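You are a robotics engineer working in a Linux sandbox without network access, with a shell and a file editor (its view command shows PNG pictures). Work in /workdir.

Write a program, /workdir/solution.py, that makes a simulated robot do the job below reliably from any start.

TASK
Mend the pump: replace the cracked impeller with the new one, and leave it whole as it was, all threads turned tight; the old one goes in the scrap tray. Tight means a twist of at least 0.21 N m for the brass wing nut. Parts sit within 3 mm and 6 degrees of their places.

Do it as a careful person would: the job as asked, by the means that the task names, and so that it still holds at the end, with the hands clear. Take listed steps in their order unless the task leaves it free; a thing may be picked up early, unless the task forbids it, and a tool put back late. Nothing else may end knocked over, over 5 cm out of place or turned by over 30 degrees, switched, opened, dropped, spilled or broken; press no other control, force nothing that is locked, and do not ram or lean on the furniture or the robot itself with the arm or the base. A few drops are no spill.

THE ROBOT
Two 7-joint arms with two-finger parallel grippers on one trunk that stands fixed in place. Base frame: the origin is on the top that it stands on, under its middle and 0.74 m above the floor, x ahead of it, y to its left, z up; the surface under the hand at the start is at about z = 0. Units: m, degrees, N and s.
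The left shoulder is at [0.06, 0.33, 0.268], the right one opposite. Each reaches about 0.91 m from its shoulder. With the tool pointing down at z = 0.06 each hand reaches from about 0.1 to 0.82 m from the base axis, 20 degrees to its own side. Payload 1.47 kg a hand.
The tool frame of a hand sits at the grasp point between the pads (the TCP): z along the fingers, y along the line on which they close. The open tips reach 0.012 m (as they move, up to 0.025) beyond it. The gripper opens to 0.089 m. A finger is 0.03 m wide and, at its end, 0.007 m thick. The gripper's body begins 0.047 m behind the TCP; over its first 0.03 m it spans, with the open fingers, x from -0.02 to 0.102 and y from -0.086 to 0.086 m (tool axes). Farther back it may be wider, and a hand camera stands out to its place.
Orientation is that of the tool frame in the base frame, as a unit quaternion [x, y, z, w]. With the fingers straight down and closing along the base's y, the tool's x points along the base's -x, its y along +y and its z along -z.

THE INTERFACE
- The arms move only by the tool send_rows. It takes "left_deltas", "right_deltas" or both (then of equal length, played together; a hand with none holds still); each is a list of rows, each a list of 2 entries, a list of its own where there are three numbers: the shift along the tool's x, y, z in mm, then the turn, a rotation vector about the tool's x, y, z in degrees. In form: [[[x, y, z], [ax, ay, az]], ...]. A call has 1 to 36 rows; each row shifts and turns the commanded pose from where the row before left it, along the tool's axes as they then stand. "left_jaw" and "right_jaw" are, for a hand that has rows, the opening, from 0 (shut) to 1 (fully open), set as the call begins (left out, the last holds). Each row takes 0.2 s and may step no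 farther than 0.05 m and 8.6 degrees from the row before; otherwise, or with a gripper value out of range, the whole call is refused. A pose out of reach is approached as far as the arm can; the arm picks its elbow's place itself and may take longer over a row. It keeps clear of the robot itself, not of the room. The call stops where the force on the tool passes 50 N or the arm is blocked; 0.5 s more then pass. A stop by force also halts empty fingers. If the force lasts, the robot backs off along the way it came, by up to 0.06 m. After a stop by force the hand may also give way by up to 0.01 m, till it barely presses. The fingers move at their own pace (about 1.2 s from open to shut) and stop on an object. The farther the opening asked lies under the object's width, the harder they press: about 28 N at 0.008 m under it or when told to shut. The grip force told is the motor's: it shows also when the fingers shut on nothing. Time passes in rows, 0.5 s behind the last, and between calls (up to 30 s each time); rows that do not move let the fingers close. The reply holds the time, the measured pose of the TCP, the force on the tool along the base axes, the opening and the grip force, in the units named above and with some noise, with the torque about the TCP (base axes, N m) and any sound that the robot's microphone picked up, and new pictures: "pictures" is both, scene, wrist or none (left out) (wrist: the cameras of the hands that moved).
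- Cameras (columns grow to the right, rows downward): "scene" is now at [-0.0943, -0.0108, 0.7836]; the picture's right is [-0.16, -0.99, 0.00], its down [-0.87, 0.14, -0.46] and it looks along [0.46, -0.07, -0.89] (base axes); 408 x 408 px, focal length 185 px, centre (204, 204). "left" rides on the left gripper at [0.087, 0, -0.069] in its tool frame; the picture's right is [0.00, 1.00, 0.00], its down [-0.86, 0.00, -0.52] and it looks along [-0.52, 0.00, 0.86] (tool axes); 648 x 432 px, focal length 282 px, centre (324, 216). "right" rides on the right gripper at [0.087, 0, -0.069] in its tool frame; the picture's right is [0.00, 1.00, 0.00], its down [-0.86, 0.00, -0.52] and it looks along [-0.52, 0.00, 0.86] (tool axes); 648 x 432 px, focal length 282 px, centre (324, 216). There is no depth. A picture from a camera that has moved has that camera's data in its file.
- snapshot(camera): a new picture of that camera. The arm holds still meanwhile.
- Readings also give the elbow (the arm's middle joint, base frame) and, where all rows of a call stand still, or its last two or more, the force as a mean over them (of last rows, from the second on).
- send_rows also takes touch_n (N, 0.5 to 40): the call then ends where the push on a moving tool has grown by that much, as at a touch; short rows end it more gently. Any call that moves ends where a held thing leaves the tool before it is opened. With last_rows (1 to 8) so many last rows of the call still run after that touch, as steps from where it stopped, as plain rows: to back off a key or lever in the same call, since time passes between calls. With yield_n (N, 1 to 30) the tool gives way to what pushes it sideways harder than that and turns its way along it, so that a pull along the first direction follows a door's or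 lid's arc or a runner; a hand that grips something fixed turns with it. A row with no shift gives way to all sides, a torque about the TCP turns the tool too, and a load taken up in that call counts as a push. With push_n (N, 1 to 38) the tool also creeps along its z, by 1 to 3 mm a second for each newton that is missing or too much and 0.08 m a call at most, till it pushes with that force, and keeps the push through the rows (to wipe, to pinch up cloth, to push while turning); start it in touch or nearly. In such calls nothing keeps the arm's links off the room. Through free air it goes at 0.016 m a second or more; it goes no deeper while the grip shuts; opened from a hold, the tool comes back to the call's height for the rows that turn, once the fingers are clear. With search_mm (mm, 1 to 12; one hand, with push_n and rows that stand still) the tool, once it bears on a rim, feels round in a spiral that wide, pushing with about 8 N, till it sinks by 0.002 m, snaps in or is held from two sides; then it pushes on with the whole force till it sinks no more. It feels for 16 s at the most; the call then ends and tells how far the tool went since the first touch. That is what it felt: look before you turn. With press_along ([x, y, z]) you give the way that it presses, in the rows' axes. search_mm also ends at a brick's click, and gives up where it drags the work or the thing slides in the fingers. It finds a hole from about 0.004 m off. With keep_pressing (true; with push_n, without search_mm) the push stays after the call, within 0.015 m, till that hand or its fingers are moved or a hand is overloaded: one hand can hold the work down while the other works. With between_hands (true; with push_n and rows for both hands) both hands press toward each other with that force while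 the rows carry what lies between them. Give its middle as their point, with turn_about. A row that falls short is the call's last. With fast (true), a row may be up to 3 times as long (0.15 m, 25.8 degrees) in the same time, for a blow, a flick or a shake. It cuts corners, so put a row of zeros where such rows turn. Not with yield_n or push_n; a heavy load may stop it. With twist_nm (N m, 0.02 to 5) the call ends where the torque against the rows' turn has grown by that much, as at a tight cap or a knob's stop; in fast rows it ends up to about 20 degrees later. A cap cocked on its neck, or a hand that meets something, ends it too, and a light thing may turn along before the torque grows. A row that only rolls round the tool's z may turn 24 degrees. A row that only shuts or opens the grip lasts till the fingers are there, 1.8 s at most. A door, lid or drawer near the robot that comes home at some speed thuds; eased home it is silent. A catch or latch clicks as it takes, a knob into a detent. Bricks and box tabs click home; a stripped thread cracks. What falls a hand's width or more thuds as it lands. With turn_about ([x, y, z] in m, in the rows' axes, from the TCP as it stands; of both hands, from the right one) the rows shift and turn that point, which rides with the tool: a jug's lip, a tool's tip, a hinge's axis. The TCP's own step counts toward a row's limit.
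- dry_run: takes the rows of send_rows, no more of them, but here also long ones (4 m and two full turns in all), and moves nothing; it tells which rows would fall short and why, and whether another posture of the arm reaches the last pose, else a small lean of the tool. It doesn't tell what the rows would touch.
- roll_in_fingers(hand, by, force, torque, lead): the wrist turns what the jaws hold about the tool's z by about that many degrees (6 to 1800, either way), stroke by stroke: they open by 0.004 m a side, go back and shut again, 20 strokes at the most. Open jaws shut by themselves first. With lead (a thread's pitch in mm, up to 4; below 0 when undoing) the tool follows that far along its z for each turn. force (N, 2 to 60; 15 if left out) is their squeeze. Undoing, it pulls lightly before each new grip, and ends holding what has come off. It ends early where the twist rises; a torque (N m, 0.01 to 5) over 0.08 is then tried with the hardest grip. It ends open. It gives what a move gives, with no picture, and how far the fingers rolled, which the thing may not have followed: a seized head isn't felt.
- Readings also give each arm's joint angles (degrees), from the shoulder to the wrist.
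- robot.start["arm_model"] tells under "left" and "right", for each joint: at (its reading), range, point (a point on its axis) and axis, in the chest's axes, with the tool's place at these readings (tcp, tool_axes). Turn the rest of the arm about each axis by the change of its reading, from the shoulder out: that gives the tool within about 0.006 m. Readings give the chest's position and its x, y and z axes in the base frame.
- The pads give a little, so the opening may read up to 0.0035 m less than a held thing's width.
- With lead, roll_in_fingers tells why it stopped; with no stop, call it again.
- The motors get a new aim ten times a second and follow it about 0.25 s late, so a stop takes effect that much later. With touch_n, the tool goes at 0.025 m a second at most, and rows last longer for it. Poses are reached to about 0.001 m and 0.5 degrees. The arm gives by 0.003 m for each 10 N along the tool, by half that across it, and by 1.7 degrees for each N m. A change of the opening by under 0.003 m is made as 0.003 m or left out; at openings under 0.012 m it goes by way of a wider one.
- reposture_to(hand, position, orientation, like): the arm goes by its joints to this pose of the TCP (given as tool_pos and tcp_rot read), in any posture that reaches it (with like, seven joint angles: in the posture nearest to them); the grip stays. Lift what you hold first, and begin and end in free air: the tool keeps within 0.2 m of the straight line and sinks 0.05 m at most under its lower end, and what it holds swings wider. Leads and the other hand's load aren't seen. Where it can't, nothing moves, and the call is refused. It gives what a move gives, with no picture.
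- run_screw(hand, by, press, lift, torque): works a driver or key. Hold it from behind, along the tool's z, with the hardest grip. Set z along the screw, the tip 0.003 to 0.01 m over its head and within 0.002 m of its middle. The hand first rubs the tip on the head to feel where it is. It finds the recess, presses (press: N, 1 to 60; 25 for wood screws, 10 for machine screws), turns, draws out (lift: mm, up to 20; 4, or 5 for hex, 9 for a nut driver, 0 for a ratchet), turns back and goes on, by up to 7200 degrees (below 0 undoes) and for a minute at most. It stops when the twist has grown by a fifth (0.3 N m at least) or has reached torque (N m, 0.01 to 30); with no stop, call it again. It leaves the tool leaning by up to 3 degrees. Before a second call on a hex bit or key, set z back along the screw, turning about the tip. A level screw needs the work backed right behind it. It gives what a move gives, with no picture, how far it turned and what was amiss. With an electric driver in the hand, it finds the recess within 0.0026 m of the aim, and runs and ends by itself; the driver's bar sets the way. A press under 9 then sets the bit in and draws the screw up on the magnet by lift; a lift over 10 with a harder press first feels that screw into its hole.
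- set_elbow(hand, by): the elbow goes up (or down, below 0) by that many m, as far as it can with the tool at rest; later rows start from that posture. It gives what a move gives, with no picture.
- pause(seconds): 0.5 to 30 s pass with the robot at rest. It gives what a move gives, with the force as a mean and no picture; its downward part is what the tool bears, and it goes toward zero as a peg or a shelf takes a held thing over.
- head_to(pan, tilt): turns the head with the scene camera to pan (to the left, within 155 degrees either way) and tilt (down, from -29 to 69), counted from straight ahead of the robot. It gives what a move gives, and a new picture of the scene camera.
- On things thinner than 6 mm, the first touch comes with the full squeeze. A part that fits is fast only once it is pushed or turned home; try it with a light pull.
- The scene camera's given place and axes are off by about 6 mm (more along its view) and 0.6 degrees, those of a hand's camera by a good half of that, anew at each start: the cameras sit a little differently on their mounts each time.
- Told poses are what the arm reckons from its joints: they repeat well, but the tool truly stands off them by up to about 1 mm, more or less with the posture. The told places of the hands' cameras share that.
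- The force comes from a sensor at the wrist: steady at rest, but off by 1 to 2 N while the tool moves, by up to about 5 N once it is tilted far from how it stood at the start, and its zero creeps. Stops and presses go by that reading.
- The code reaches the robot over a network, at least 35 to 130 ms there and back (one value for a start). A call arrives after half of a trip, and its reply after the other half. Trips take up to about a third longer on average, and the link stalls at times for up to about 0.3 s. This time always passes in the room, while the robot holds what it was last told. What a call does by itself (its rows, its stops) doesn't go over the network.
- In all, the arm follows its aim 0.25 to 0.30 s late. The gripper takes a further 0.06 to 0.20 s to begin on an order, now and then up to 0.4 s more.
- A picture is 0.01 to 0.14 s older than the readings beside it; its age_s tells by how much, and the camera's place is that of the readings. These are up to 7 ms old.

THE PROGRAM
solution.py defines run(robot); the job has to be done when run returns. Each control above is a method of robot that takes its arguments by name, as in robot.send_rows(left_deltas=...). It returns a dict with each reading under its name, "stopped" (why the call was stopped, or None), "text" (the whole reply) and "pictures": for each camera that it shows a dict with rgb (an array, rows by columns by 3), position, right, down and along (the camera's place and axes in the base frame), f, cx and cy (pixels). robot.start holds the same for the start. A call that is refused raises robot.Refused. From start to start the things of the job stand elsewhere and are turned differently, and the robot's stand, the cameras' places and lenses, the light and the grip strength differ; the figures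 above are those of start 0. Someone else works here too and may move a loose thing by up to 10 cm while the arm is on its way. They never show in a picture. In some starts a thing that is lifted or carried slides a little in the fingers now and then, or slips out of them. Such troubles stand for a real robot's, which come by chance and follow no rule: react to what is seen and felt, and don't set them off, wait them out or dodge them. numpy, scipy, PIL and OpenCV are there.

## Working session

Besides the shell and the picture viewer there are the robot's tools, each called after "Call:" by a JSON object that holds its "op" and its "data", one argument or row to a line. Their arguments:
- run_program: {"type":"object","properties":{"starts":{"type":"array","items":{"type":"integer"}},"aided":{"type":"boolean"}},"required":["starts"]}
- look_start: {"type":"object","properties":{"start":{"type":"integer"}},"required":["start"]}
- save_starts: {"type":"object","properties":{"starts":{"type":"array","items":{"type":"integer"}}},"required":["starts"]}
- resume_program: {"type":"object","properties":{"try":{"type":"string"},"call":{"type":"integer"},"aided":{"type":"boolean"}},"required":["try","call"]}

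Start 0 reads:
t: 0.0
left_tool_pos: [0.3406, 0.1932, 0.3371]
left_tcp_rot: [0.0, 1.0, 0.001, -0.001]
left_wrist_force: [0.0, -0.1, 0.1]
left_moment: [0.01, 0.01, 0.0]
left_width: 0.0888
left_grasp_force: 0.0
left_joint angles: [67.9, -38.7, -28.9, 127.7, -17.7, 87.6, -134.6]
left_elbow: [0.0281, 0.4758, 0.5248]
right_tool_pos: [0.4399, -0.1435, 0.2902]
right_tcp_rot: [0.0, 1.0, 0.0, 0.0]
right_wrist_force: [0.0, 0.0, 0.0]
right_moment: [-0.01, 0.0, 0.0]
right_width: 0.0888
right_grasp_force: 0.0
right_joint angles: [72.5, -14.8, -41.6, 117.9, -10.1, 73.5, -145.2]
right_elbow: [0.0821, -0.3761, 0.561]
chest position: [0.0, 0.0, 0.2679]
chest axes: [[1.0, 0.0, 0.0], [0.0, 1.0, 0.0], [0.0, 0.0, 1.0]]
head pan, tilt: [-9.3, 62.4]
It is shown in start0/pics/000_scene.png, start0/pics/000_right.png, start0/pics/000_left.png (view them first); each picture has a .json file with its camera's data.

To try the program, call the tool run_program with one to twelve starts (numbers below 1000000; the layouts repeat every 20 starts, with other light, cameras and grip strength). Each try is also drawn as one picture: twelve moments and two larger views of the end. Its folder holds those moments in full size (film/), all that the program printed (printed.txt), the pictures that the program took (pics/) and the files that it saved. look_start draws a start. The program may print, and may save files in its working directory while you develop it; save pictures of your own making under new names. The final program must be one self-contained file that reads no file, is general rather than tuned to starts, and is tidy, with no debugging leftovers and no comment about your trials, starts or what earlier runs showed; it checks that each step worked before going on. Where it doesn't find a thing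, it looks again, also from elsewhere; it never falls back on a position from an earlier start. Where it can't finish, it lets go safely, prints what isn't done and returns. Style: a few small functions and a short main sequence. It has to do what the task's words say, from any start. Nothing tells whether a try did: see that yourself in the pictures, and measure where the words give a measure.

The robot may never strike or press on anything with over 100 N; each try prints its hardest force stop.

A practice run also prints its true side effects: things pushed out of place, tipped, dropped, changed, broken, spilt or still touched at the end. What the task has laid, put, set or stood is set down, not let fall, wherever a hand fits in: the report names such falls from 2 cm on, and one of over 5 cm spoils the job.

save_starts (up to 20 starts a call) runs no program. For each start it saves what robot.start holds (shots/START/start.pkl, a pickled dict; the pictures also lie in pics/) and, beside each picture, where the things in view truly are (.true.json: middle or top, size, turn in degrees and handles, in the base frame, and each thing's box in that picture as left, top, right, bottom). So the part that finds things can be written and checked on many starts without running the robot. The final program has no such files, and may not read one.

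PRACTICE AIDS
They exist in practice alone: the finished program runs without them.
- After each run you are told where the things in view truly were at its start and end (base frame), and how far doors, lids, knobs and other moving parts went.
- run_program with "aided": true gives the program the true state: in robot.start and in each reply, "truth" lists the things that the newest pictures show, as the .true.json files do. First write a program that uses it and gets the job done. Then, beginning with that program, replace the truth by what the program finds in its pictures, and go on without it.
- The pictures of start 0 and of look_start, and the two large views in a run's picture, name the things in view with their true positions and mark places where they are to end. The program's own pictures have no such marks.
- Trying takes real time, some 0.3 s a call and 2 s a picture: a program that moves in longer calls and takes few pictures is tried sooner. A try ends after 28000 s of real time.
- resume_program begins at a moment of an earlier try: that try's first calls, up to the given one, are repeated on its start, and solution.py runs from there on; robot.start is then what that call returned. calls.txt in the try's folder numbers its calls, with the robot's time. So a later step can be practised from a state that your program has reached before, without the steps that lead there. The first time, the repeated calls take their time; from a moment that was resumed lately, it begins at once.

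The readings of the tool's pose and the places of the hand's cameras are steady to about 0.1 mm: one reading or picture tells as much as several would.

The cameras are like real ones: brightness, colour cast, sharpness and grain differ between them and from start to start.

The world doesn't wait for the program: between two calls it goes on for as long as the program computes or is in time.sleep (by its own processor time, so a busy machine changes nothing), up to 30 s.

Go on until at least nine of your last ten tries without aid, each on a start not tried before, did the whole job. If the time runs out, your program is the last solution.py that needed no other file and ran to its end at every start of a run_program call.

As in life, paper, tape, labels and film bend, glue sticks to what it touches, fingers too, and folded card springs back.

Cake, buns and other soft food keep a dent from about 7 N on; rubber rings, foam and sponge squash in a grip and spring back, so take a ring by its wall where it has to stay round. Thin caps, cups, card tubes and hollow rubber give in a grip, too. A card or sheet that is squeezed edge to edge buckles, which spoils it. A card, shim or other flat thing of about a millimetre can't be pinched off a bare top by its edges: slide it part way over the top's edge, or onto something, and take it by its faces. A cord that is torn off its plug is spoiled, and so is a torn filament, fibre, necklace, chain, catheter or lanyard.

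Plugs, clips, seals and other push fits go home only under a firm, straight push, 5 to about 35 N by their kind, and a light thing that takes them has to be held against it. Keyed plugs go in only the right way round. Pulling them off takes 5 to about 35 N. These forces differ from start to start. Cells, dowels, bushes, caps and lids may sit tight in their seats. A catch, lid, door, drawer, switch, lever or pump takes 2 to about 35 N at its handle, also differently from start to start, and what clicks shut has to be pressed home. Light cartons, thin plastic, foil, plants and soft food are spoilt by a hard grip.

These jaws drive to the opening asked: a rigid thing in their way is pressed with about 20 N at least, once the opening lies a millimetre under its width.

```bash
cd /workdir; ls -laR . | head -50; cat start0/pics/*.json; nproc; free -g; python3 --version; pip list 2>/dev/null
```

```text
.:
total 16
drwxr-xr-x  4 agent agent 4096 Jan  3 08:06 .
drwxr-xr-x 22 root  root  4096 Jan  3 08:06 ..
drwxr-xr-x  2 agent agent 4096 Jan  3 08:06 pics
drwxr-xr-x  3 agent agent 4096 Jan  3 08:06 start0

./pics:
total 8
drwxr-xr-x 2 agent agent 4096 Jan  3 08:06 .
drwxr-xr-x 4 agent agent 4096 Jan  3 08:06 ..

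./start0:
total 12
drwxr-xr-x 3 agent agent 4096 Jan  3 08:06 .
drwxr-xr-x 4 agent agent 4096 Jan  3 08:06 ..
drwxr-xr-x 2 agent agent 4096 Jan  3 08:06 pics

./start0/pics:
total 1044
drwxr-xr-x 2 agent agent   4096 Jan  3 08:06 .
drwxr-xr-x 3 agent agent   4096 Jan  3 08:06 ..
-rw-r--r-- 1 agent agent    194 Jan  1  1970 000_left.json
-rw-r--r-- 1 agent agent 365805 Jan  1  1970 000_left.png
-rw-r--r-- 1 agent agent    192 Jan  1  1970 000_right.json
-rw-r--r-- 1 agent agent 403135 Jan  1  1970 000_right.png
-rw-r--r-- 1 agent agent    200 Jan  1  1970 000_scene.json
-rw-r--r-- 1 agent agent 272248 Jan  1  1970 000_scene.png
{"position": [0.2533, 0.1943, 0.4058], "right": [0.0002, 1.0, 0.0025], "down": [0.8561, -0.0015, 0.5168], "along": [0.5168, 0.002, -0.8561], "f": 281.5, "cx": 324.0, "cy": 216.0, "age_s": 0.124}{"position": [0.3543, -0.1447, 0.3598], "right": [0.0001, 1.0, 0.0013], "down": [0.856, -0.0008, 0.5169], "along": [0.517, 0.001, -0.856], "f": 281.5, "cx": 324.0, "cy": 216.0, "age_s": 0.114}{"position": [-0.0943, -0.0108, 0.7836], "right": [-0.1613, -0.9869, 0.0], "down": [-0.8749, 0.143, -0.4627], "along": [0.4566, -0.0747, -0.8865], "f": 184.8, "cx": 204.0, "cy": 204.0, "age_s": 0.128}2
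               total        used        free      shared  buff/cache   available
Mem:               3           0           3           0           0           3
Swap:              0           0           0
Python 3.13.15
```

View /workdir/start0/pics/000_scene.png

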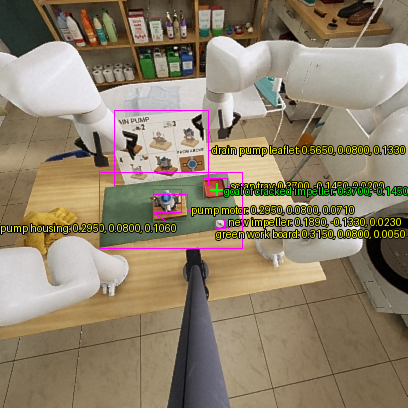

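View /workdir/start0/pics/000_right.png

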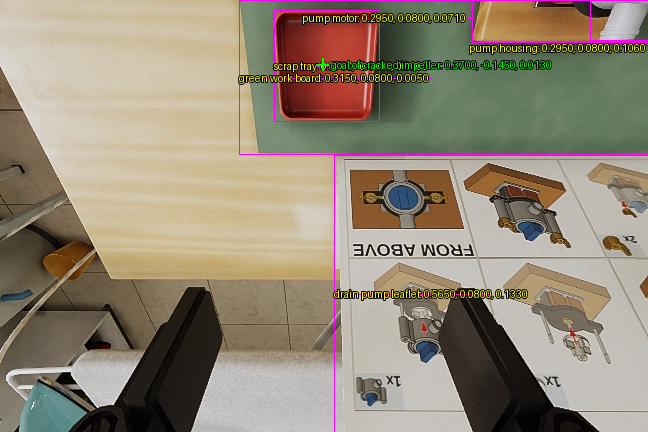

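View /workdir/start0/pics/000_left.png

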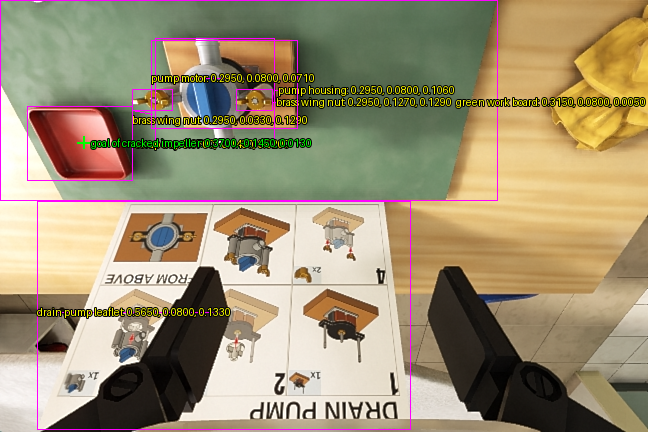

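Call:
{"op": "save_starts", "data": {
  "starts": [0,1,2,3,4,5,6,7,8,9,10,11,12,13,14,15,16,17,18,19]
}}

```text
shots/0: start.pkl, pics/000_scene.true.json, pics/000_right.true.json, pics/000_left.true.json
shots/1: start.pkl, pics/000_scene.true.json, pics/000_right.true.json, pics/000_left.true.json
shots/2: start.pkl, pics/000_scene.true.json, pics/000_right.true.json, pics/000_left.true.json
shots/3: start.pkl, pics/000_scene.true.json, pics/000_right.true.json, pics/000_left.true.json
shots/4: start.pkl, pics/000_scene.true.json, pics/000_right.true.json, pics/000_left.true.json
shots/5: start.pkl, pics/000_scene.true.json, pics/000_right.true.json, pics/000_left.true.json
shots/6: start.pkl, pics/000_scene.true.json, pics/000_right.true.json, pics/000_left.true.json
shots/7: start.pkl, pics/000_scene.true.json, pics/000_right.true.json, pics/000_left.true.json
shots/8: start.pkl, pics/000_scene.true.json, pics/000_right.true.json, pics/000_left.true.json
shots/9: start.pkl, pics/000_scene.true.json, pics/000_right.true.json, pics/000_left.true.json
shots/10: start.pkl, pics/000_scene.true.json, pics/000_right.true.json, pics/000_left.true.json
shots/11: start.pkl, pics/000_scene.true.json, pics/000_right.true.json, pics/000_left.true.json
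shots/12: start.pkl, pics/000_scene.true.json, pics/000_right.true.json, pics/000_left.true.json
shots/13: start.pkl, pics/000_scene.true.json, pics/000_right.true.json, pics/000_left.true.json
shots/14: start.pkl, pics/000_scene.true.json, pics/000_right.true.json, pics/000_left.true.json
shots/15: start.pkl, pics/000_scene.true.json, pics/000_right.true.json, pics/000_left.true.json
shots/16: start.pkl, pics/000_scene.true.json, pics/000_right.true.json, pics/000_left.true.json
shots/17: start.pkl, pics/000_scene.true.json, pics/000_right.true.json, pics/000_left.true.json
shots/18: start.pkl, pics/000_scene.true.json, pics/000_right.true.json, pics/000_left.true.json
shots/19: start.pkl, pics/000_scene.true.json, pics/000_right.true.json, pics/000_left.true.json
```

```bash
cd /workdir; ls -R shots/0 ; ls pics | head; for f in shots/0/pics/*.true.json; do echo $f; cat $f; echo; done; python3 -c "
import pickle
d=pickle.load(open('shots/0/start.pkl','rb'))
for k,v in d.items():
    if k!='pictures': print(k,v)
print({k:{a:(b if a!='rgb' else b.shape) for a,b in v.items()} for k,v in d['pictures'].items()})
import cv2,scipy,numpy;print(cv2.__version__,scipy.__version__,numpy.__version__)
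"
```

```text
shots/0:
pics
start.pkl

shots/0/pics:
000_left.json
000_left.png
000_left.true.json
000_right.json
000_right.png
000_right.true.json
000_scene.json
000_scene.png
000_scene.true.json
shots/0/pics/000_left.true.json
{"time_s": 0.0, "things": [{"name": "new impeller", "centre": [0.189, -0.133, 0.023], "size": [0.04, 0.04, 0.028], "yaw": 38.0, "tilt": 0, "foot_top_z": [0.009, 0.037]}, {"name": "pump housing", "centre": [0.295, 0.08, 0.106], "size": [0.112, 0.1, 0.062], "yaw": -90.0, "tilt": 0, "foot_top_z": [0.075, 0.137], "box": [155, 38, 274, 145]}, {"name": "brass wing nut", "centre": [0.295, 0.127, 0.129], "size": [0.032, 0.017, 0.021], "yaw": -90.0, "tilt": 0, "foot_top_z": [0.119, 0.14], "box": [236, 89, 272, 110]}, {"name": "brass wing nut", "centre": [0.295, 0.033, 0.129], "size": [0.032, 0.017, 0.021], "yaw": -90.0, "tilt": 0, "foot_top_z": [0.119, 0.14], "box": [132, 89, 172, 110]}, {"name": "scrap tray", "top": [0.37, -0.145, 0.013], "size": [0.094, 0.094], "yaw": -90.0}, {"name": "scrap tray", "centre": [0.37, -0.145, 0.02], "size": [0.1, 0.1, 0.022], "yaw": -90.0, "tilt": 0, "foot_top_z": [0.009, 0.031], "box": [27, 106, 132, 180]}, {"name": "drain pump leaflet", "centre": [0.565, 0.08, 0.133], "size": [0.42, 0.193, 0.265], "yaw": -90.0, "tilt": 0, "foot_top_z": [0.0, 0.265], "box": [37, 201, 410, 429]}, {"name": "pump motor", "centre": [0.295, 0.08, 0.071], "size": [0.15, 0.1, 0.123], "yaw": -90.0, "tilt": 0, "foot_top_z": [0.009, 0.132], "box": [151, 40, 297, 128]}, {"name": "green work board", "centre": [0.315, 0.08, 0.005], "size": [0.62, 0.3, 0.009], "yaw": -90.0, "tilt": 0, "foot_top_z": [0.0, 0.009], "box": [0, 0, 497, 200]}]}
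shots/0/pics/000_right.true.json
{"time_s": 0.0, "things": [{"name": "new impeller", "centre": [0.189, -0.133, 0.023], "size": [0.04, 0.04, 0.028], "yaw": 38.0, "tilt": 0, "foot_top_z": [0.009, 0.037]}, {"name": "pump housing", "centre": [0.295, 0.08, 0.106], "size": [0.112, 0.1, 0.062], "yaw": -90.0, "tilt": 0, "foot_top_z": [0.075, 0.137], "box": [590, 0, 648, 40]}, {"name": "brass wing nut", "centre": [0.295, 0.127, 0.129], "size": [0.032, 0.017, 0.021], "yaw": -90.0, "tilt": 0, "foot_top_z": [0.119, 0.14]}, {"name": "brass wing nut", "centre": [0.295, 0.033, 0.129], "size": [0.032, 0.017, 0.021], "yaw": -90.0, "tilt": 0, "foot_top_z": [0.119, 0.14]}, {"name": "scrap tray", "top": [0.37, -0.145, 0.013], "size": [0.094, 0.094], "yaw": -90.0}, {"name": "scrap tray", "centre": [0.37, -0.145, 0.02], "size": [0.1, 0.1, 0.022], "yaw": -90.0, "tilt": 0, "foot_top_z": [0.009, 0.031], "box": [274, 10, 379, 121]}, {"name": "drain pump leaflet", "centre": [0.565, 0.08, 0.133], "size": [0.42, 0.193, 0.265], "yaw": -90.0, "tilt": 0, "foot_top_z": [0.0, 0.265], "box": [334, 155, 648, 432]}, {"name": "pump motor", "centre": [0.295, 0.08, 0.071], "size": [0.15, 0.1, 0.123], "yaw": -90.0, "tilt": 0, "foot_top_z": [0.009, 0.132], "box": [472, 0, 648, 42]}, {"name": "green work board", "centre": [0.315, 0.08, 0.005], "size": [0.62, 0.3, 0.009], "yaw": -90.0, "tilt": 0, "foot_top_z": [0.0, 0.009], "box": [239, 0, 648, 154]}]}
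shots/0/pics/000_scene.true.json
{"time_s": 0.0, "things": [{"name": "new impeller", "centre": [0.189, -0.133, 0.023], "size": [0.04, 0.04, 0.028], "yaw": 38.0, "tilt": 0, "foot_top_z": [0.009, 0.037], "box": [215, 219, 224, 228]}, {"name": "pump housing", "centre": [0.295, 0.08, 0.106], "size": [0.112, 0.1, 0.062], "yaw": -90.0, "tilt": 0, "foot_top_z": [0.075, 0.137], "box": [153, 189, 181, 212]}, {"name": "brass wing nut", "centre": [0.295, 0.127, 0.129], "size": [0.032, 0.017, 0.021], "yaw": -90.0, "tilt": 0, "foot_top_z": [0.119, 0.14]}, {"name": "brass wing nut", "centre": [0.295, 0.033, 0.129], "size": [0.032, 0.017, 0.021], "yaw": -90.0, "tilt": 0, "foot_top_z": [0.119, 0.14]}, {"name": "scrap tray", "top": [0.37, -0.145, 0.013], "size": [0.094, 0.094], "yaw": -90.0}, {"name": "scrap tray", "centre": [0.37, -0.145, 0.02], "size": [0.1, 0.1, 0.022], "yaw": -90.0, "tilt": 0, "foot_top_z": [0.009, 0.031], "box": [203, 178, 227, 199]}, {"name": "drain pump leaflet", "centre": [0.565, 0.08, 0.133], "size": [0.42, 0.193, 0.265], "yaw": -90.0, "tilt": 0, "foot_top_z": [0.0, 0.265], "box": [114, 110, 208, 185]}, {"name": "pump motor", "centre": [0.295, 0.08, 0.071], "size": [0.15, 0.1, 0.123], "yaw": -90.0, "tilt": 0, "foot_top_z": [0.009, 0.132], "box": [153, 194, 187, 221]}, {"name": "green work board", "centre": [0.315, 0.08, 0.005], "size": [0.62, 0.3, 0.009], "yaw": -90.0, "tilt": 0, "foot_top_z": [0.0, 0.009], "box": [99, 172, 242, 248]}]}
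stopped None
text t: 0.0
left_tool_pos: [0.3406, 0.1932, 0.3371]
left_tcp_rot: [0.0, 1.0, 0.001, -0.001]
left_wrist_force: [0.0, -0.1, 0.1]
left_moment: [0.01, 0.01, 0.0]
left_width: 0.0888
left_grasp_force: 0.0
left_joint angles: [67.9, -38.7, -28.9, 127.7, -17.7, 87.6, -134.6]
left_elbow: [0.0281, 0.4758, 0.5248]
right_tool_pos: [0.4399, -0.1435, 0.2902]
right_tcp_rot: [0.0, 1.0, 0.0, 0.0]
right_wrist_force: [0.0, 0.0, 0.0]
right_moment: [-0.01, 0.0, 0.0]
right_width: 0.0888
right_grasp_force: 0.0
right_joint angles: [72.5, -14.8, -41.6, 117.9, -10.1, 73.5, -145.2]
right_elbow: [0.0821, -0.3761, 0.561]
chest position: [0.0, 0.0, 0.2679]
chest axes: [[1.0, 0.0, 0.0], [0.0, 1.0, 0.0], [0.0, 0.0, 1.0]]
head pan, tilt: [-9.3, 62.4]
t 0.0
left_tool_pos [0.3406, 0.1932, 0.3371]
left_tcp_rot [0.0, 1.0, 0.001, -0.001]
left_wrist_force [0.0, -0.1, 0.1]
left_moment [0.01, 0.01, 0.0]
left_width 0.0888
left_grasp_force 0.0
left_joint angles [67.9, -38.7, -28.9, 127.7, -17.7, 87.6, -134.6]
left_elbow [0.0281, 0.4758, 0.5248]
right_tool_pos [0.4399, -0.1435, 0.2902]
right_tcp_rot [0.0, 1.0, 0.0, 0.0]
right_wrist_force [0.0, 0.0, 0.0]
right_moment [-0.01, 0.0, 0.0]
right_width 0.0888
right_grasp_force 0.0
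right_joint angles [72.5, -14.8, -41.6, 117.9, -10.1, 73.5, -145.2]
right_elbow [0.0821, -0.3761, 0.561]
chest position [0.0, 0.0, 0.2679]
chest axes [[1.0, 0.0, 0.0], [0.0, 1.0, 0.0], [0.0, 0.0, 1.0]]
head pan, tilt [-9.3, 62.4]
arm_model {'left': {'at': [67.89, -38.71, -28.94, 127.7, -17.67, 87.58, -134.63], 'range': [[-175.0, 175.0], [-116.0, 118.0], [-175.0, 175.0], [-3.0, 181.0], [-175.0, 175.0], [-95.0, 178.0], [-175.0, 175.0]], 'point': [[0.06, 0.33, 0.0], [0.06, 0.33, 0.0], [-0.009, 0.4998, 0.2287], [0.0281, 0.4761, 0.2574], [0.2875, 0.2468, 0.3161], [0.2875, 0.2468, 0.3161], [0.3408, 0.1929, 0.2189]], 'axis': [[0.0, 0.0, -1.0], [0.9265, 0.3763, 0.0], [0.2353, -0.5794, -0.7803], [0.6687, 0.6792, -0.3026], [-0.702, 0.7108, 0.0442], [0.7115, 0.7026, 0.0007], [0.0009, -0.0019, 1.0]], 'slides': [False, False, False, False, False, False, False], 'tcp': [0.3407, 0.1932, 0.0691], 'tool_axes': [[-1.0, -0.0002, 0.0009], [-0.0002, 1.0, 0.0019], [-0.0009, 0.0019, -1.0]]}, 'right': {'at': [72.5, -14.77, -41.61, 117.91, -10.12, 73.51, -145.24], 'range': [[-175.0, 175.0], [-116.0, 118.0], [-175.0, 175.0], [-3.0, 181.0], [-175.0, 175.0], [-95.0, 178.0], [-175.0, 175.0]], 'point': [[0.06, -0.33, 0.0], [0.06, -0.33, 0.0], [0.0375, -0.4013, 0.2833], [0.0822, -0.3755, 0.2934], [0.3776, -0.1872, 0.2692], [0.3776, -0.1872, 0.2692], [0.44, -0.1438, 0.1722]], 'axis': [[0.0, 0.0, 1.0], [-0.9537, 0.3007, 0.0], [-0.0767, -0.2432, 0.9669], [-0.52, 0.8372, 0.1694], [0.7877, 0.5467, -0.2841], [-0.5699, 0.8217, 0.0009], [-0.0008, 0.0006, -1.0]], 'slides': [False, False, False, False, False, False, False], 'tcp': [0.4398, -0.1437, 0.0224], 'tool_axes': [[-1.0, 0.0003, 0.0008], [0.0003, 1.0, 0.0006], [-0.0008, 0.0006, -1.0]]}}
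{'scene': {'position': array([-0.0943, -0.0108,  0.7836]), 'right': array([-0.1613, -0.9869,  0.    ]), 'down': array([-0.8749,  0.143 , -0.4627]), 'along': array([ 0.4566, -0.0747, -0.8865]), 'f': 184.8, 'cx': 204.0, 'cy': 204.0, 'age_s': 0.128, 'rgb': (408, 408, 3)}, 'right': {'position': array([ 0.3543, -0.1447,  0.3598]), 'right': array([1.0e-04, 1.0e+00, 1.3e-03]), 'down': array([ 8.560e-01, -8.000e-04,  5.169e-01]), 'along': array([ 0.517,  0.001, -0.856]), 'f': 281.5, 'cx': 324.0, 'cy': 216.0, 'age_s': 0.114, 'rgb': (432, 648, 3)}, 'left': {'position': array([0.2533, 0.1943, 0.4058]), 'right': array([2.0e-04, 1.0e+00, 2.5e-03]), 'down': array([ 0.8561, -0.0015,  0.5168]), 'along': array([ 0.5168,  0.002 , -0.8561]), 'f': 281.5, 'cx': 324.0, 'cy': 216.0, 'age_s': 0.124, 'rgb': (432, 648, 3)}}
4.12.0 1.16.1 2.3.5
```

```bash
cd /workdir; cat > ls_truth.py <<'E'
import json,pickle
for s in range(20):
    d=pickle.load(open(f'shots/{s}/start.pkl','rb'))
    print('---',s,d['left_tool_pos'],d['right_tool_pos'],d['head pan, tilt'],d['pictures']['scene']['position'],d['pictures']['scene']['f'],d['pictures']['left']['f'],d['chest position'])
    seen=[]
    for c in ['scene','left','right']:
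        for t in json.load(open(f'shots/{s}/pics/000_{c}.true.json'))['things']:
            t.pop('box',None)
            if t not in seen: seen.append(t)
    for t in seen:
        if 'top' in t: continue
        print('  ',t['name'],t.get('centre'),t['size'],t['yaw'],t.get('foot_top_z'))
E
python3 ls_truth.py
python3 -c "
from PIL import Image
W=Image.new('RGB',(408*5,408*4))
for s in range(20): W.paste(Image.open(f'shots/{s}/pics/000_scene.png'),(408*(s%5),408*(s//5)))
W.save('all_scene.png')"
```

```text
--- 0 [0.3406, 0.1932, 0.3371] [0.4399, -0.1435, 0.2902] [-9.3, 62.4] [-0.0943 -0.0108  0.7836] 184.8 281.5 [0.0, 0.0, 0.2679]
   new impeller [0.189, -0.133, 0.023] [0.04, 0.04, 0.028] 38.0 [0.009, 0.037]
   pump housing [0.295, 0.08, 0.106] [0.112, 0.1, 0.062] -90.0 [0.075, 0.137]
   brass wing nut [0.295, 0.127, 0.129] [0.032, 0.017, 0.021] -90.0 [0.119, 0.14]
   brass wing nut [0.295, 0.033, 0.129] [0.032, 0.017, 0.021] -90.0 [0.119, 0.14]
   scrap tray [0.37, -0.145, 0.02] [0.1, 0.1, 0.022] -90.0 [0.009, 0.031]
   drain pump leaflet [0.565, 0.08, 0.133] [0.42, 0.193, 0.265] -90.0 [0.0, 0.265]
   pump motor [0.295, 0.08, 0.071] [0.15, 0.1, 0.123] -90.0 [0.009, 0.132]
   green work board [0.315, 0.08, 0.005] [0.62, 0.3, 0.009] -90.0 [0.0, 0.009]
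--- 1 [0.3506, 0.1754, 0.3477] [0.372, -0.1226, 0.3497] [-10.0, 59.4] [-0.0907 -0.0122  0.7872] 160.7 281.5 [0.0001, -0.0003, 0.268]
   new impeller [0.27, -0.192, 0.023] [0.04, 0.04, 0.028] 105.0 [0.009, 0.037]
   pump housing [0.345, 0.08, 0.106] [0.112, 0.1, 0.062] -90.0 [0.075, 0.137]
   brass wing nut [0.345, 0.127, 0.129] [0.032, 0.017, 0.021] -90.0 [0.119, 0.14]
   brass wing nut [0.345, 0.033, 0.129] [0.032, 0.017, 0.021] -90.0 [0.119, 0.14]
   pump motor [0.345, 0.08, 0.071] [0.15, 0.1, 0.123] -90.0 [0.009, 0.132]
   scrap tray [0.393, -0.114, 0.02] [0.1, 0.1, 0.022] 171.0 [0.009, 0.031]
   green work board [0.365, 0.08, 0.005] [0.62, 0.3, 0.009] -90.0 [0.0, 0.009]
   drain pump leaflet [0.627, 0.101, 0.133] [0.42, 0.193, 0.265] -90.0 [0.0, 0.265]
--- 2 [0.3606, 0.1527, 0.3232] [0.365, -0.1415, 0.3943] [-10.3, 58.1] [-0.0892 -0.0129  0.7889] 157.2 281.5 [-0.0, 0.0, 0.2679]
   new impeller [0.261, 0.09, 0.023] [0.04, 0.04, 0.028] 4.0 [0.009, 0.037]
   pump housing [0.345, 0.03, 0.106] [0.112, 0.1, 0.062] -90.0 [0.075, 0.137]
   brass wing nut [0.345, 0.077, 0.129] [0.032, 0.017, 0.021] -90.0 [0.119, 0.14]
   brass wing nut [0.345, -0.017, 0.129] [0.032, 0.017, 0.021] -90.0 [0.119, 0.14]
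   pump motor [0.345, 0.03, 0.071] [0.15, 0.1, 0.123] -90.0 [0.009, 0.132]
   green work board [0.365, 0.03, 0.005] [0.62, 0.3, 0.009] -90.0 [0.0, 0.009]
   drain pump leaflet [0.621, 0.023, 0.133] [0.42, 0.193, 0.265] -91.0 [0.0, 0.265]
   scrap tray [0.335, -0.256, 0.02] [0.1, 0.1, 0.022] -167.0 [0.009, 0.031]
--- 3 [0.4042, 0.2251, 0.3128] [0.3681, -0.1338, 0.3586] [8.4, 66.1] [-0.0989  0.009   0.7795] 197.6 281.5 [-0.0003, 0.0001, 0.2679]
   new impeller [0.224, -0.148, 0.023] [0.04, 0.04, 0.028] -56.0 [0.009, 0.037]
   pump housing [0.295, 0.08, 0.106] [0.112, 0.1, 0.062] -90.0 [0.075, 0.137]
   brass wing nut [0.295, 0.127, 0.129] [0.032, 0.017, 0.021] -90.0 [0.119, 0.14]
   brass wing nut [0.295, 0.033, 0.129] [0.032, 0.017, 0.021] -90.0 [0.119, 0.14]
   drain pump leaflet [0.574, 0.088, 0.133] [0.42, 0.193, 0.265] -90.0 [0.0, 0.265]
   pump motor [0.295, 0.08, 0.071] [0.15, 0.1, 0.123] -90.0 [0.009, 0.132]
   scrap tray [0.344, -0.117, 0.02] [0.1, 0.1, 0.022] 112.0 [0.009, 0.031]
   green work board [0.315, 0.08, 0.005] [0.62, 0.3, 0.009] -90.0 [0.0, 0.009]
--- 4 [0.4957, 0.4458, 0.2882] [0.3888, -0.0488, 0.3108] [10.5, 62.1] [-0.0942  0.0122  0.7839] 166.4 281.5 [0.0001, -0.0001, 0.2678]
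   new impeller [0.244, -0.108, 0.023] [0.04, 0.04, 0.028] 168.0 [0.009, 0.037]
   pump housing [0.295, 0.13, 0.106] [0.112, 0.1, 0.062] -90.0 [0.075, 0.137]
   brass wing nut [0.295, 0.177, 0.129] [0.032, 0.017, 0.021] -90.0 [0.119, 0.14]
   brass wing nut [0.295, 0.083, 0.129] [0.032, 0.017, 0.021] -90.0 [0.119, 0.14]
   scrap tray [0.361, -0.045, 0.02] [0.1, 0.1, 0.022] 122.0 [0.009, 0.031]
   drain pump leaflet [0.57, 0.183, 0.133] [0.42, 0.193, 0.265] -90.0 [0.0, 0.265]
   pump motor [0.295, 0.13, 0.071] [0.15, 0.1, 0.123] -90.0 [0.009, 0.132]
   green work board [0.315, 0.13, 0.005] [0.62, 0.3, 0.009] -90.0 [0.0, 0.009]Traceback (most recent call last):
  File "/workdir/ls_truth.py", line 12, in <module>
    print('  ',t['name'],t.get('centre'),t['size'],t['yaw'],t.get('foot_top_z'))
                                         ~^^^^^^^^
KeyError: 'size'
```

View /workdir/all_scene.png

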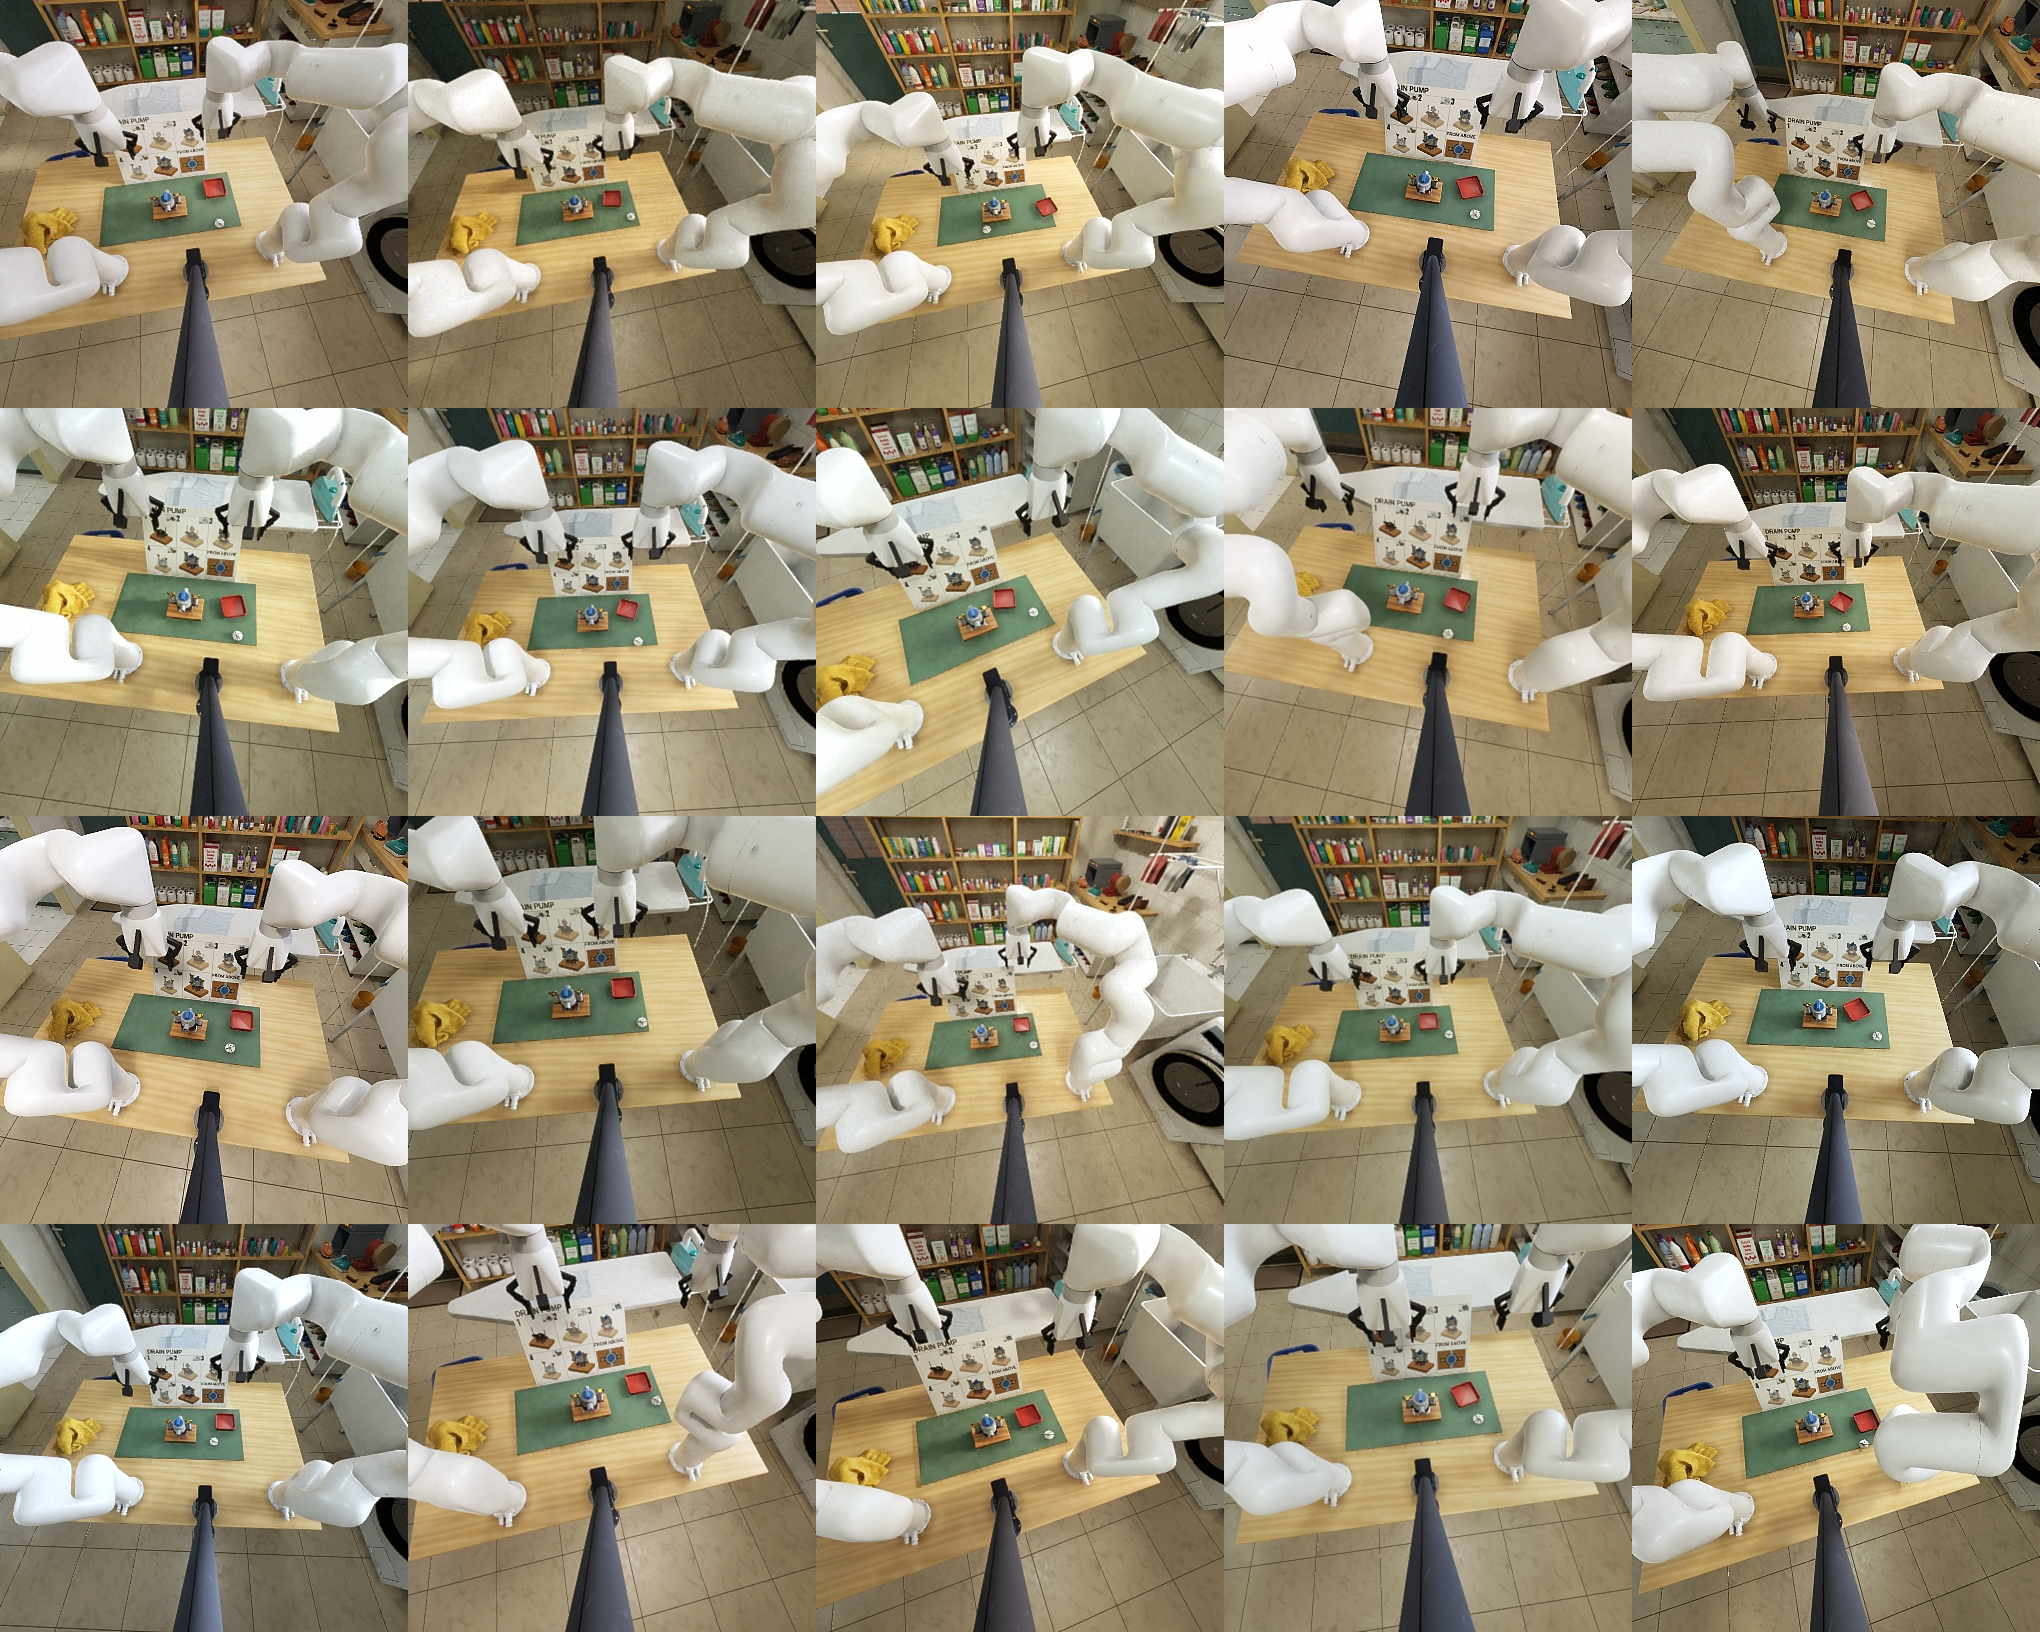

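```bash
cd /workdir; cat > ls_truth.py <<'E'
import json,pickle
for s in range(20):
    d=pickle.load(open(f'shots/{s}/start.pkl','rb'))
    print('---',s,d['left_tool_pos'],d['right_tool_pos'],d['left_joint angles'],d['right_joint angles'],d['left_tcp_rot'])
    seen=[]
    for c in ['scene','left','right']:
        for t in json.load(open(f'shots/{s}/pics/000_{c}.true.json'))['things']:
            t.pop('box',None)
            if t not in seen: seen.append(t)
    o=''
    for t in sorted(seen,key=lambda t:t['name']):
        if 'top' in t: continue
        if 'size' not in t: print(t); continue
        if t['name'] in('pump housing',): continue
        o+=f" {t['name'].split()[-1]} {t['centre'][:2]} {t['yaw']:.0f};"
    print(o)
E
python3 ls_truth.py
```

```text
--- 0 [0.3406, 0.1932, 0.3371] [0.4399, -0.1435, 0.2902] [67.9, -38.7, -28.9, 127.7, -17.7, 87.6, -134.6] [72.5, -14.8, -41.6, 117.9, -10.1, 73.5, -145.2] [0.0, 1.0, 0.001, -0.001]
 nut [0.295, 0.127] -90; nut [0.295, 0.033] -90; leaflet [0.565, 0.08] -90; board [0.315, 0.08] -90; impeller [0.189, -0.133] 38; motor [0.295, 0.08] -90; tray [0.37, -0.145] -90;
--- 1 [0.3506, 0.1754, 0.3477] [0.372, -0.1226, 0.3497] [59.3, -32.1, -22.6, 124.0, -12.0, 86.0, -139.1] [58.2, -21.5, -19.7, 116.8, -7.2, 83.6, -139.5] [-0.002, 1.0, 0.0, 0.002]
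 nut [0.345, 0.127] -90; nut [0.345, 0.033] -90; leaflet [0.627, 0.101] -90; board [0.365, 0.08] -90; impeller [0.27, -0.192] 105; motor [0.345, 0.08] -90; tray [0.393, -0.114] 171;
--- 2 [0.3606, 0.1527, 0.3232] [0.365, -0.1415, 0.3943] [61.5, -28.3, -24.1, 125.4, -11.3, 81.0, -138.2] [63.6, -24.2, -23.7, 110.7, -9.5, 91.6, -138.5] [0.0, 1.0, 0.0, 0.0]
 nut [0.345, 0.077] -90; nut [0.345, -0.017] -90; leaflet [0.621, 0.023] -91; board [0.365, 0.03] -90; impeller [0.261, 0.09] 4; motor [0.345, 0.03] -90; tray [0.335, -0.256] -167;
--- 3 [0.4042, 0.2251, 0.3128] [0.3681, -0.1338, 0.3586] [36.8, -24.4, -16.2, 125.6, -6.8, 78.0, -156.6] [58.8, -23.4, -20.5, 116.7, -8.0, 85.4, -139.5] [0.0, 1.0, 0.0, 0.0]
 nut [0.295, 0.127] -90; nut [0.295, 0.033] -90; leaflet [0.574, 0.088] -90; board [0.315, 0.08] -90; impeller [0.224, -0.148] -56; motor [0.295, 0.08] -90; tray [0.344, -0.117] 112;
--- 4 [0.4957, 0.4458, 0.2882] [0.3888, -0.0488, 0.3108] [-66.1, -8.2, 48.2, 112.9, 6.4, 72.7, 160.0] [36.4, -9.1, 3.8, 113.1, 0.6, 76.0, -140.0] [-0.001, 1.0, 0.0, 0.0]
{'name': 'yellow t-shirt', 'centre': [0.274, 0.664, 0.032], 'corners': [[0.199, 0.763, 0.004], [0.167, 0.666, 0.011], [0.317, 0.547, 0.01], [0.383, 0.641, 0.002]], 'top_z': 0.111, 'own_corners': [[0.185, 0.656, 0.002], [0.259, 0.669, 0.001], [0.318, 0.566, 0.001], [0.215, 0.74, 0.001]], 'lies_open': 0.22, 'neck': [0.361, 0.641, 0.002]}
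 nut [0.295, 0.177] -90; nut [0.295, 0.083] -90; leaflet [0.57, 0.183] -90; board [0.315, 0.13] -90; impeller [0.244, -0.108] 168; motor [0.295, 0.13] -90; tray [0.361, -0.045] 122;
--- 5 [0.3859, 0.2554, 0.3672] [0.3882, -0.0526, 0.3622] [68.4, -37.7, -37.2, 118.6, -21.7, 93.0, -143.6] [35.6, -9.2, 4.2, 104.8, 0.7, 84.3, -140.3] [0.0, 1.0, 0.001, -0.001]
 nut [0.295, 0.177] -90; nut [0.295, 0.083] -90; leaflet [0.565, 0.13] -90; board [0.315, 0.13] -90; impeller [0.197, -0.1] -144; motor [0.295, 0.13] -90; tray [0.327, -0.076] 14;
--- 6 [0.3531, 0.1684, 0.3869] [0.3675, -0.135, 0.3771] [63.8, -29.8, -24.3, 115.5, -12.1, 92.2, -138.1] [58.2, -23.0, -19.8, 113.4, -7.6, 88.3, -139.9] [0.001, 1.0, 0.003, 0.001]
 nut [0.295, 0.127] -90; nut [0.295, 0.033] -90; leaflet [0.565, 0.08] -90; board [0.315, 0.08] -90; impeller [0.184, -0.137] -109; motor [0.295, 0.08] -90; tray [0.361, -0.1] 161;
--- 7 [0.3816, 0.0885, 0.3409] [0.3428, -0.3114, 0.3824] [47.9, -15.1, -9.5, 113.9, -2.5, 81.0, -140.8] [68.2, -51.8, -34.5, 121.5, -27.0, 103.0, -141.3] [0.0, 1.0, 0.0, 0.001]
 nut [0.295, 0.027] -90; nut [0.295, -0.067] -90; leaflet [0.573, -0.004] -91; board [0.315, -0.02] -90; impeller [0.252, -0.267] -102; motor [0.295, -0.02] -90; tray [0.367, -0.173] 160;
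--- 8 [0.4416, 0.4152, 0.3379] [0.462, -0.0265, 0.3599] [-27.2, -17.5, 12.3, 116.3, 3.7, 80.8, 163.9] [24.9, 5.6, 13.0, 88.7, -1.3, 85.8, -142.0] [0.0, 1.0, 0.0, 0.0]
 leaflet [0.571, 0.161] -91; board [0.315, 0.18] -90; impeller [0.179, -0.023] -26; motor [0.295, 0.18] -90; tray [0.34, -0.043] -106;
--- 9 [0.3754, 0.2705, 0.3209] [0.3836, -0.078, 0.3088] [79.3, -51.4, -43.9, 127.6, -32.9, 93.8, -134.0] [42.5, -13.4, -4.1, 117.7, -1.0, 75.7, -141.3] [0.0, 1.0, 0.0, 0.0]
 nut [0.345, 0.177] -90; nut [0.345, 0.083] -90; leaflet [0.615, 0.13] -90; board [0.365, 0.13] -90; impeller [0.236, -0.061] 70; motor [0.345, 0.13] -90; tray [0.382, -0.043] -127;
--- 10 [0.3329, 0.2068, 0.3875] [0.3786, -0.101, 0.3412] [63.4, -38.0, -24.6, 120.0, -14.9, 95.2, -137.8] [47.6, -17.0, -10.0, 115.5, -3.0, 81.2, -141.5] [0.0, 1.0, 0.0, 0.0]
 nut [0.345, 0.177] -90; nut [0.345, 0.083] -90; leaflet [0.615, 0.13] -90; board [0.365, 0.13] -90; impeller [0.281, -0.054] -61; motor [0.345, 0.13] -90; tray [0.42, -0.095] -90;
--- 11 [0.4002, 0.2321, 0.3228] [0.3879, -0.053, 0.3489] [53.7, -28.8, -29.3, 124.5, -13.8, 81.3, -150.4] [36.2, -9.6, 3.6, 107.4, 0.6, 82.1, -140.3] [0.0, 1.0, 0.0, 0.0]
 nut [0.345, 0.177] -90; nut [0.345, 0.083] -90; leaflet [0.621, 0.125] -88; board [0.365, 0.13] -90; impeller [0.253, -0.155] -1; motor [0.345, 0.13] -90; tray [0.42, -0.095] -90;
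--- 12 [0.3415, 0.1936, 0.3739] [0.5269, -0.0857, 0.3654] [56.7, -34.2, -20.9, 121.2, -11.5, 91.2, -141.0] [3.7, 11.9, 28.1, 81.2, -5.6, 88.3, -148.6] [-0.001, 1.0, 0.0, 0.0]
 nut [0.345, 0.177] -90; nut [0.345, 0.083] -90; leaflet [0.615, 0.13] -90; board [0.365, 0.13] -90; impeller [0.28, -0.143] 179; motor [0.345, 0.13] -90; tray [0.42, -0.095] -90;
--- 13 [0.377, 0.2679, 0.3394] [0.383, -0.081, 0.3388] [74.7, -46.4, -41.1, 124.7, -28.5, 93.2, -138.0] [43.8, -13.9, -5.4, 113.2, -1.3, 80.6, -141.2] [0.0, 1.0, 0.0, 0.0]
 nut [0.345, 0.177] -90; nut [0.345, 0.083] -90; leaflet [0.615, 0.13] -90; board [0.365, 0.13] -90; impeller [0.32, -0.146] -12; motor [0.345, 0.13] -90; tray [0.404, -0.046] 91;
--- 14 [0.3408, 0.1928, 0.3547] [0.365, -0.1421, 0.3388] [52.0, -34.0, -18.1, 125.0, -10.0, 87.8, -142.8] [60.1, -25.6, -22.3, 121.3, -9.5, 82.7, -138.9] [0.0, 1.0, 0.0, 0.0]
 nut [0.345, 0.127] -90; nut [0.345, 0.033] -90; leaflet [0.615, 0.08] -90; board [0.365, 0.08] -90; impeller [0.27, -0.177] -156; motor [0.345, 0.08] -90; tray [0.4, -0.087] 28;
--- 15 [0.3872, 0.2547, 0.2888] [0.3809, -0.0923, 0.3624] [69.3, -41.0, -42.1, 131.8, -26.3, 82.0, -141.0] [44.9, -15.2, -7.1, 110.6, -1.9, 84.4, -141.6] [-0.001, 1.0, 0.0, -0.001]
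 nut [0.345, 0.177] -90; nut [0.345, 0.083] -90; leaflet [0.628, 0.104] -90; board [0.365, 0.13] -90; impeller [0.308, -0.037] -29; motor [0.345, 0.13] -90; tray [0.42, -0.095] -90;
--- 16 [0.4609, 0.0348, 0.3878] [0.4958, -0.4406, 0.3124] [22.5, 5.7, 15.0, 84.1, -1.4, 90.5, -142.7] [-56.7, -7.7, 39.8, 109.4, 5.0, 76.6, 161.6] [0.001, 1.0, 0.0, -0.001]
 nut [0.345, 0.027] -90; nut [0.345, -0.067] -90; leaflet [0.615, -0.02] -90; board [0.365, -0.02] -90; impeller [0.32, -0.297] -136; motor [0.345, -0.02] -90; tray [0.42, -0.245] -90;
--- 17 [0.4567, 0.0769, 0.3899] [0.3404, -0.3132, 0.3655] [27.4, -0.3, 5.1, 90.6, 0.0, 89.5, -147.4] [65.4, -52.3, -34.2, 125.1, -26.9, 100.5, -142.7] [-0.001, 1.0, -0.001, 0.001]
 nut [0.295, 0.027] -90; nut [0.295, -0.067] -90; leaflet [0.571, -0.017] -89; board [0.315, -0.02] -90; impeller [0.216, -0.262] -108; motor [0.295, -0.02] -90; tray [0.332, -0.204] -86;
--- 18 [0.3183, 0.0358, 0.3869] [0.3483, -0.3047, 0.3663] [44.2, -15.7, 3.7, 107.1, 1.0, 88.6, -132.3] [66.6, -50.2, -35.0, 124.0, -26.6, 99.5, -142.2] [0.0, 1.0, 0.0, 0.0]
 nut [0.295, 0.027] -90; nut [0.295, -0.067] -90; leaflet [0.57, -0.043] -91; board [0.315, -0.02] -90; impeller [0.23, -0.244] -152; motor [0.295, -0.02] -90; tray [0.346, -0.211] -165;
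--- 19 [0.3841, 0.0768, 0.3267] [0.3578, -0.3443, 0.3621] [46.8, -13.3, -7.8, 114.5, -1.8, 78.7, -140.4] [-55.9, -44.8, 32.7, 124.3, 22.5, 95.2, 150.6] [0.0, 1.0, 0.0, -0.001]
 nut [0.295, 0.027] -90; nut [0.295, -0.067] -90; leaflet [0.565, -0.02] -90; board [0.315, -0.02] -90; impeller [0.173, -0.213] -21; motor [0.295, -0.02] -90; tray [0.275, -0.261] 2;
```

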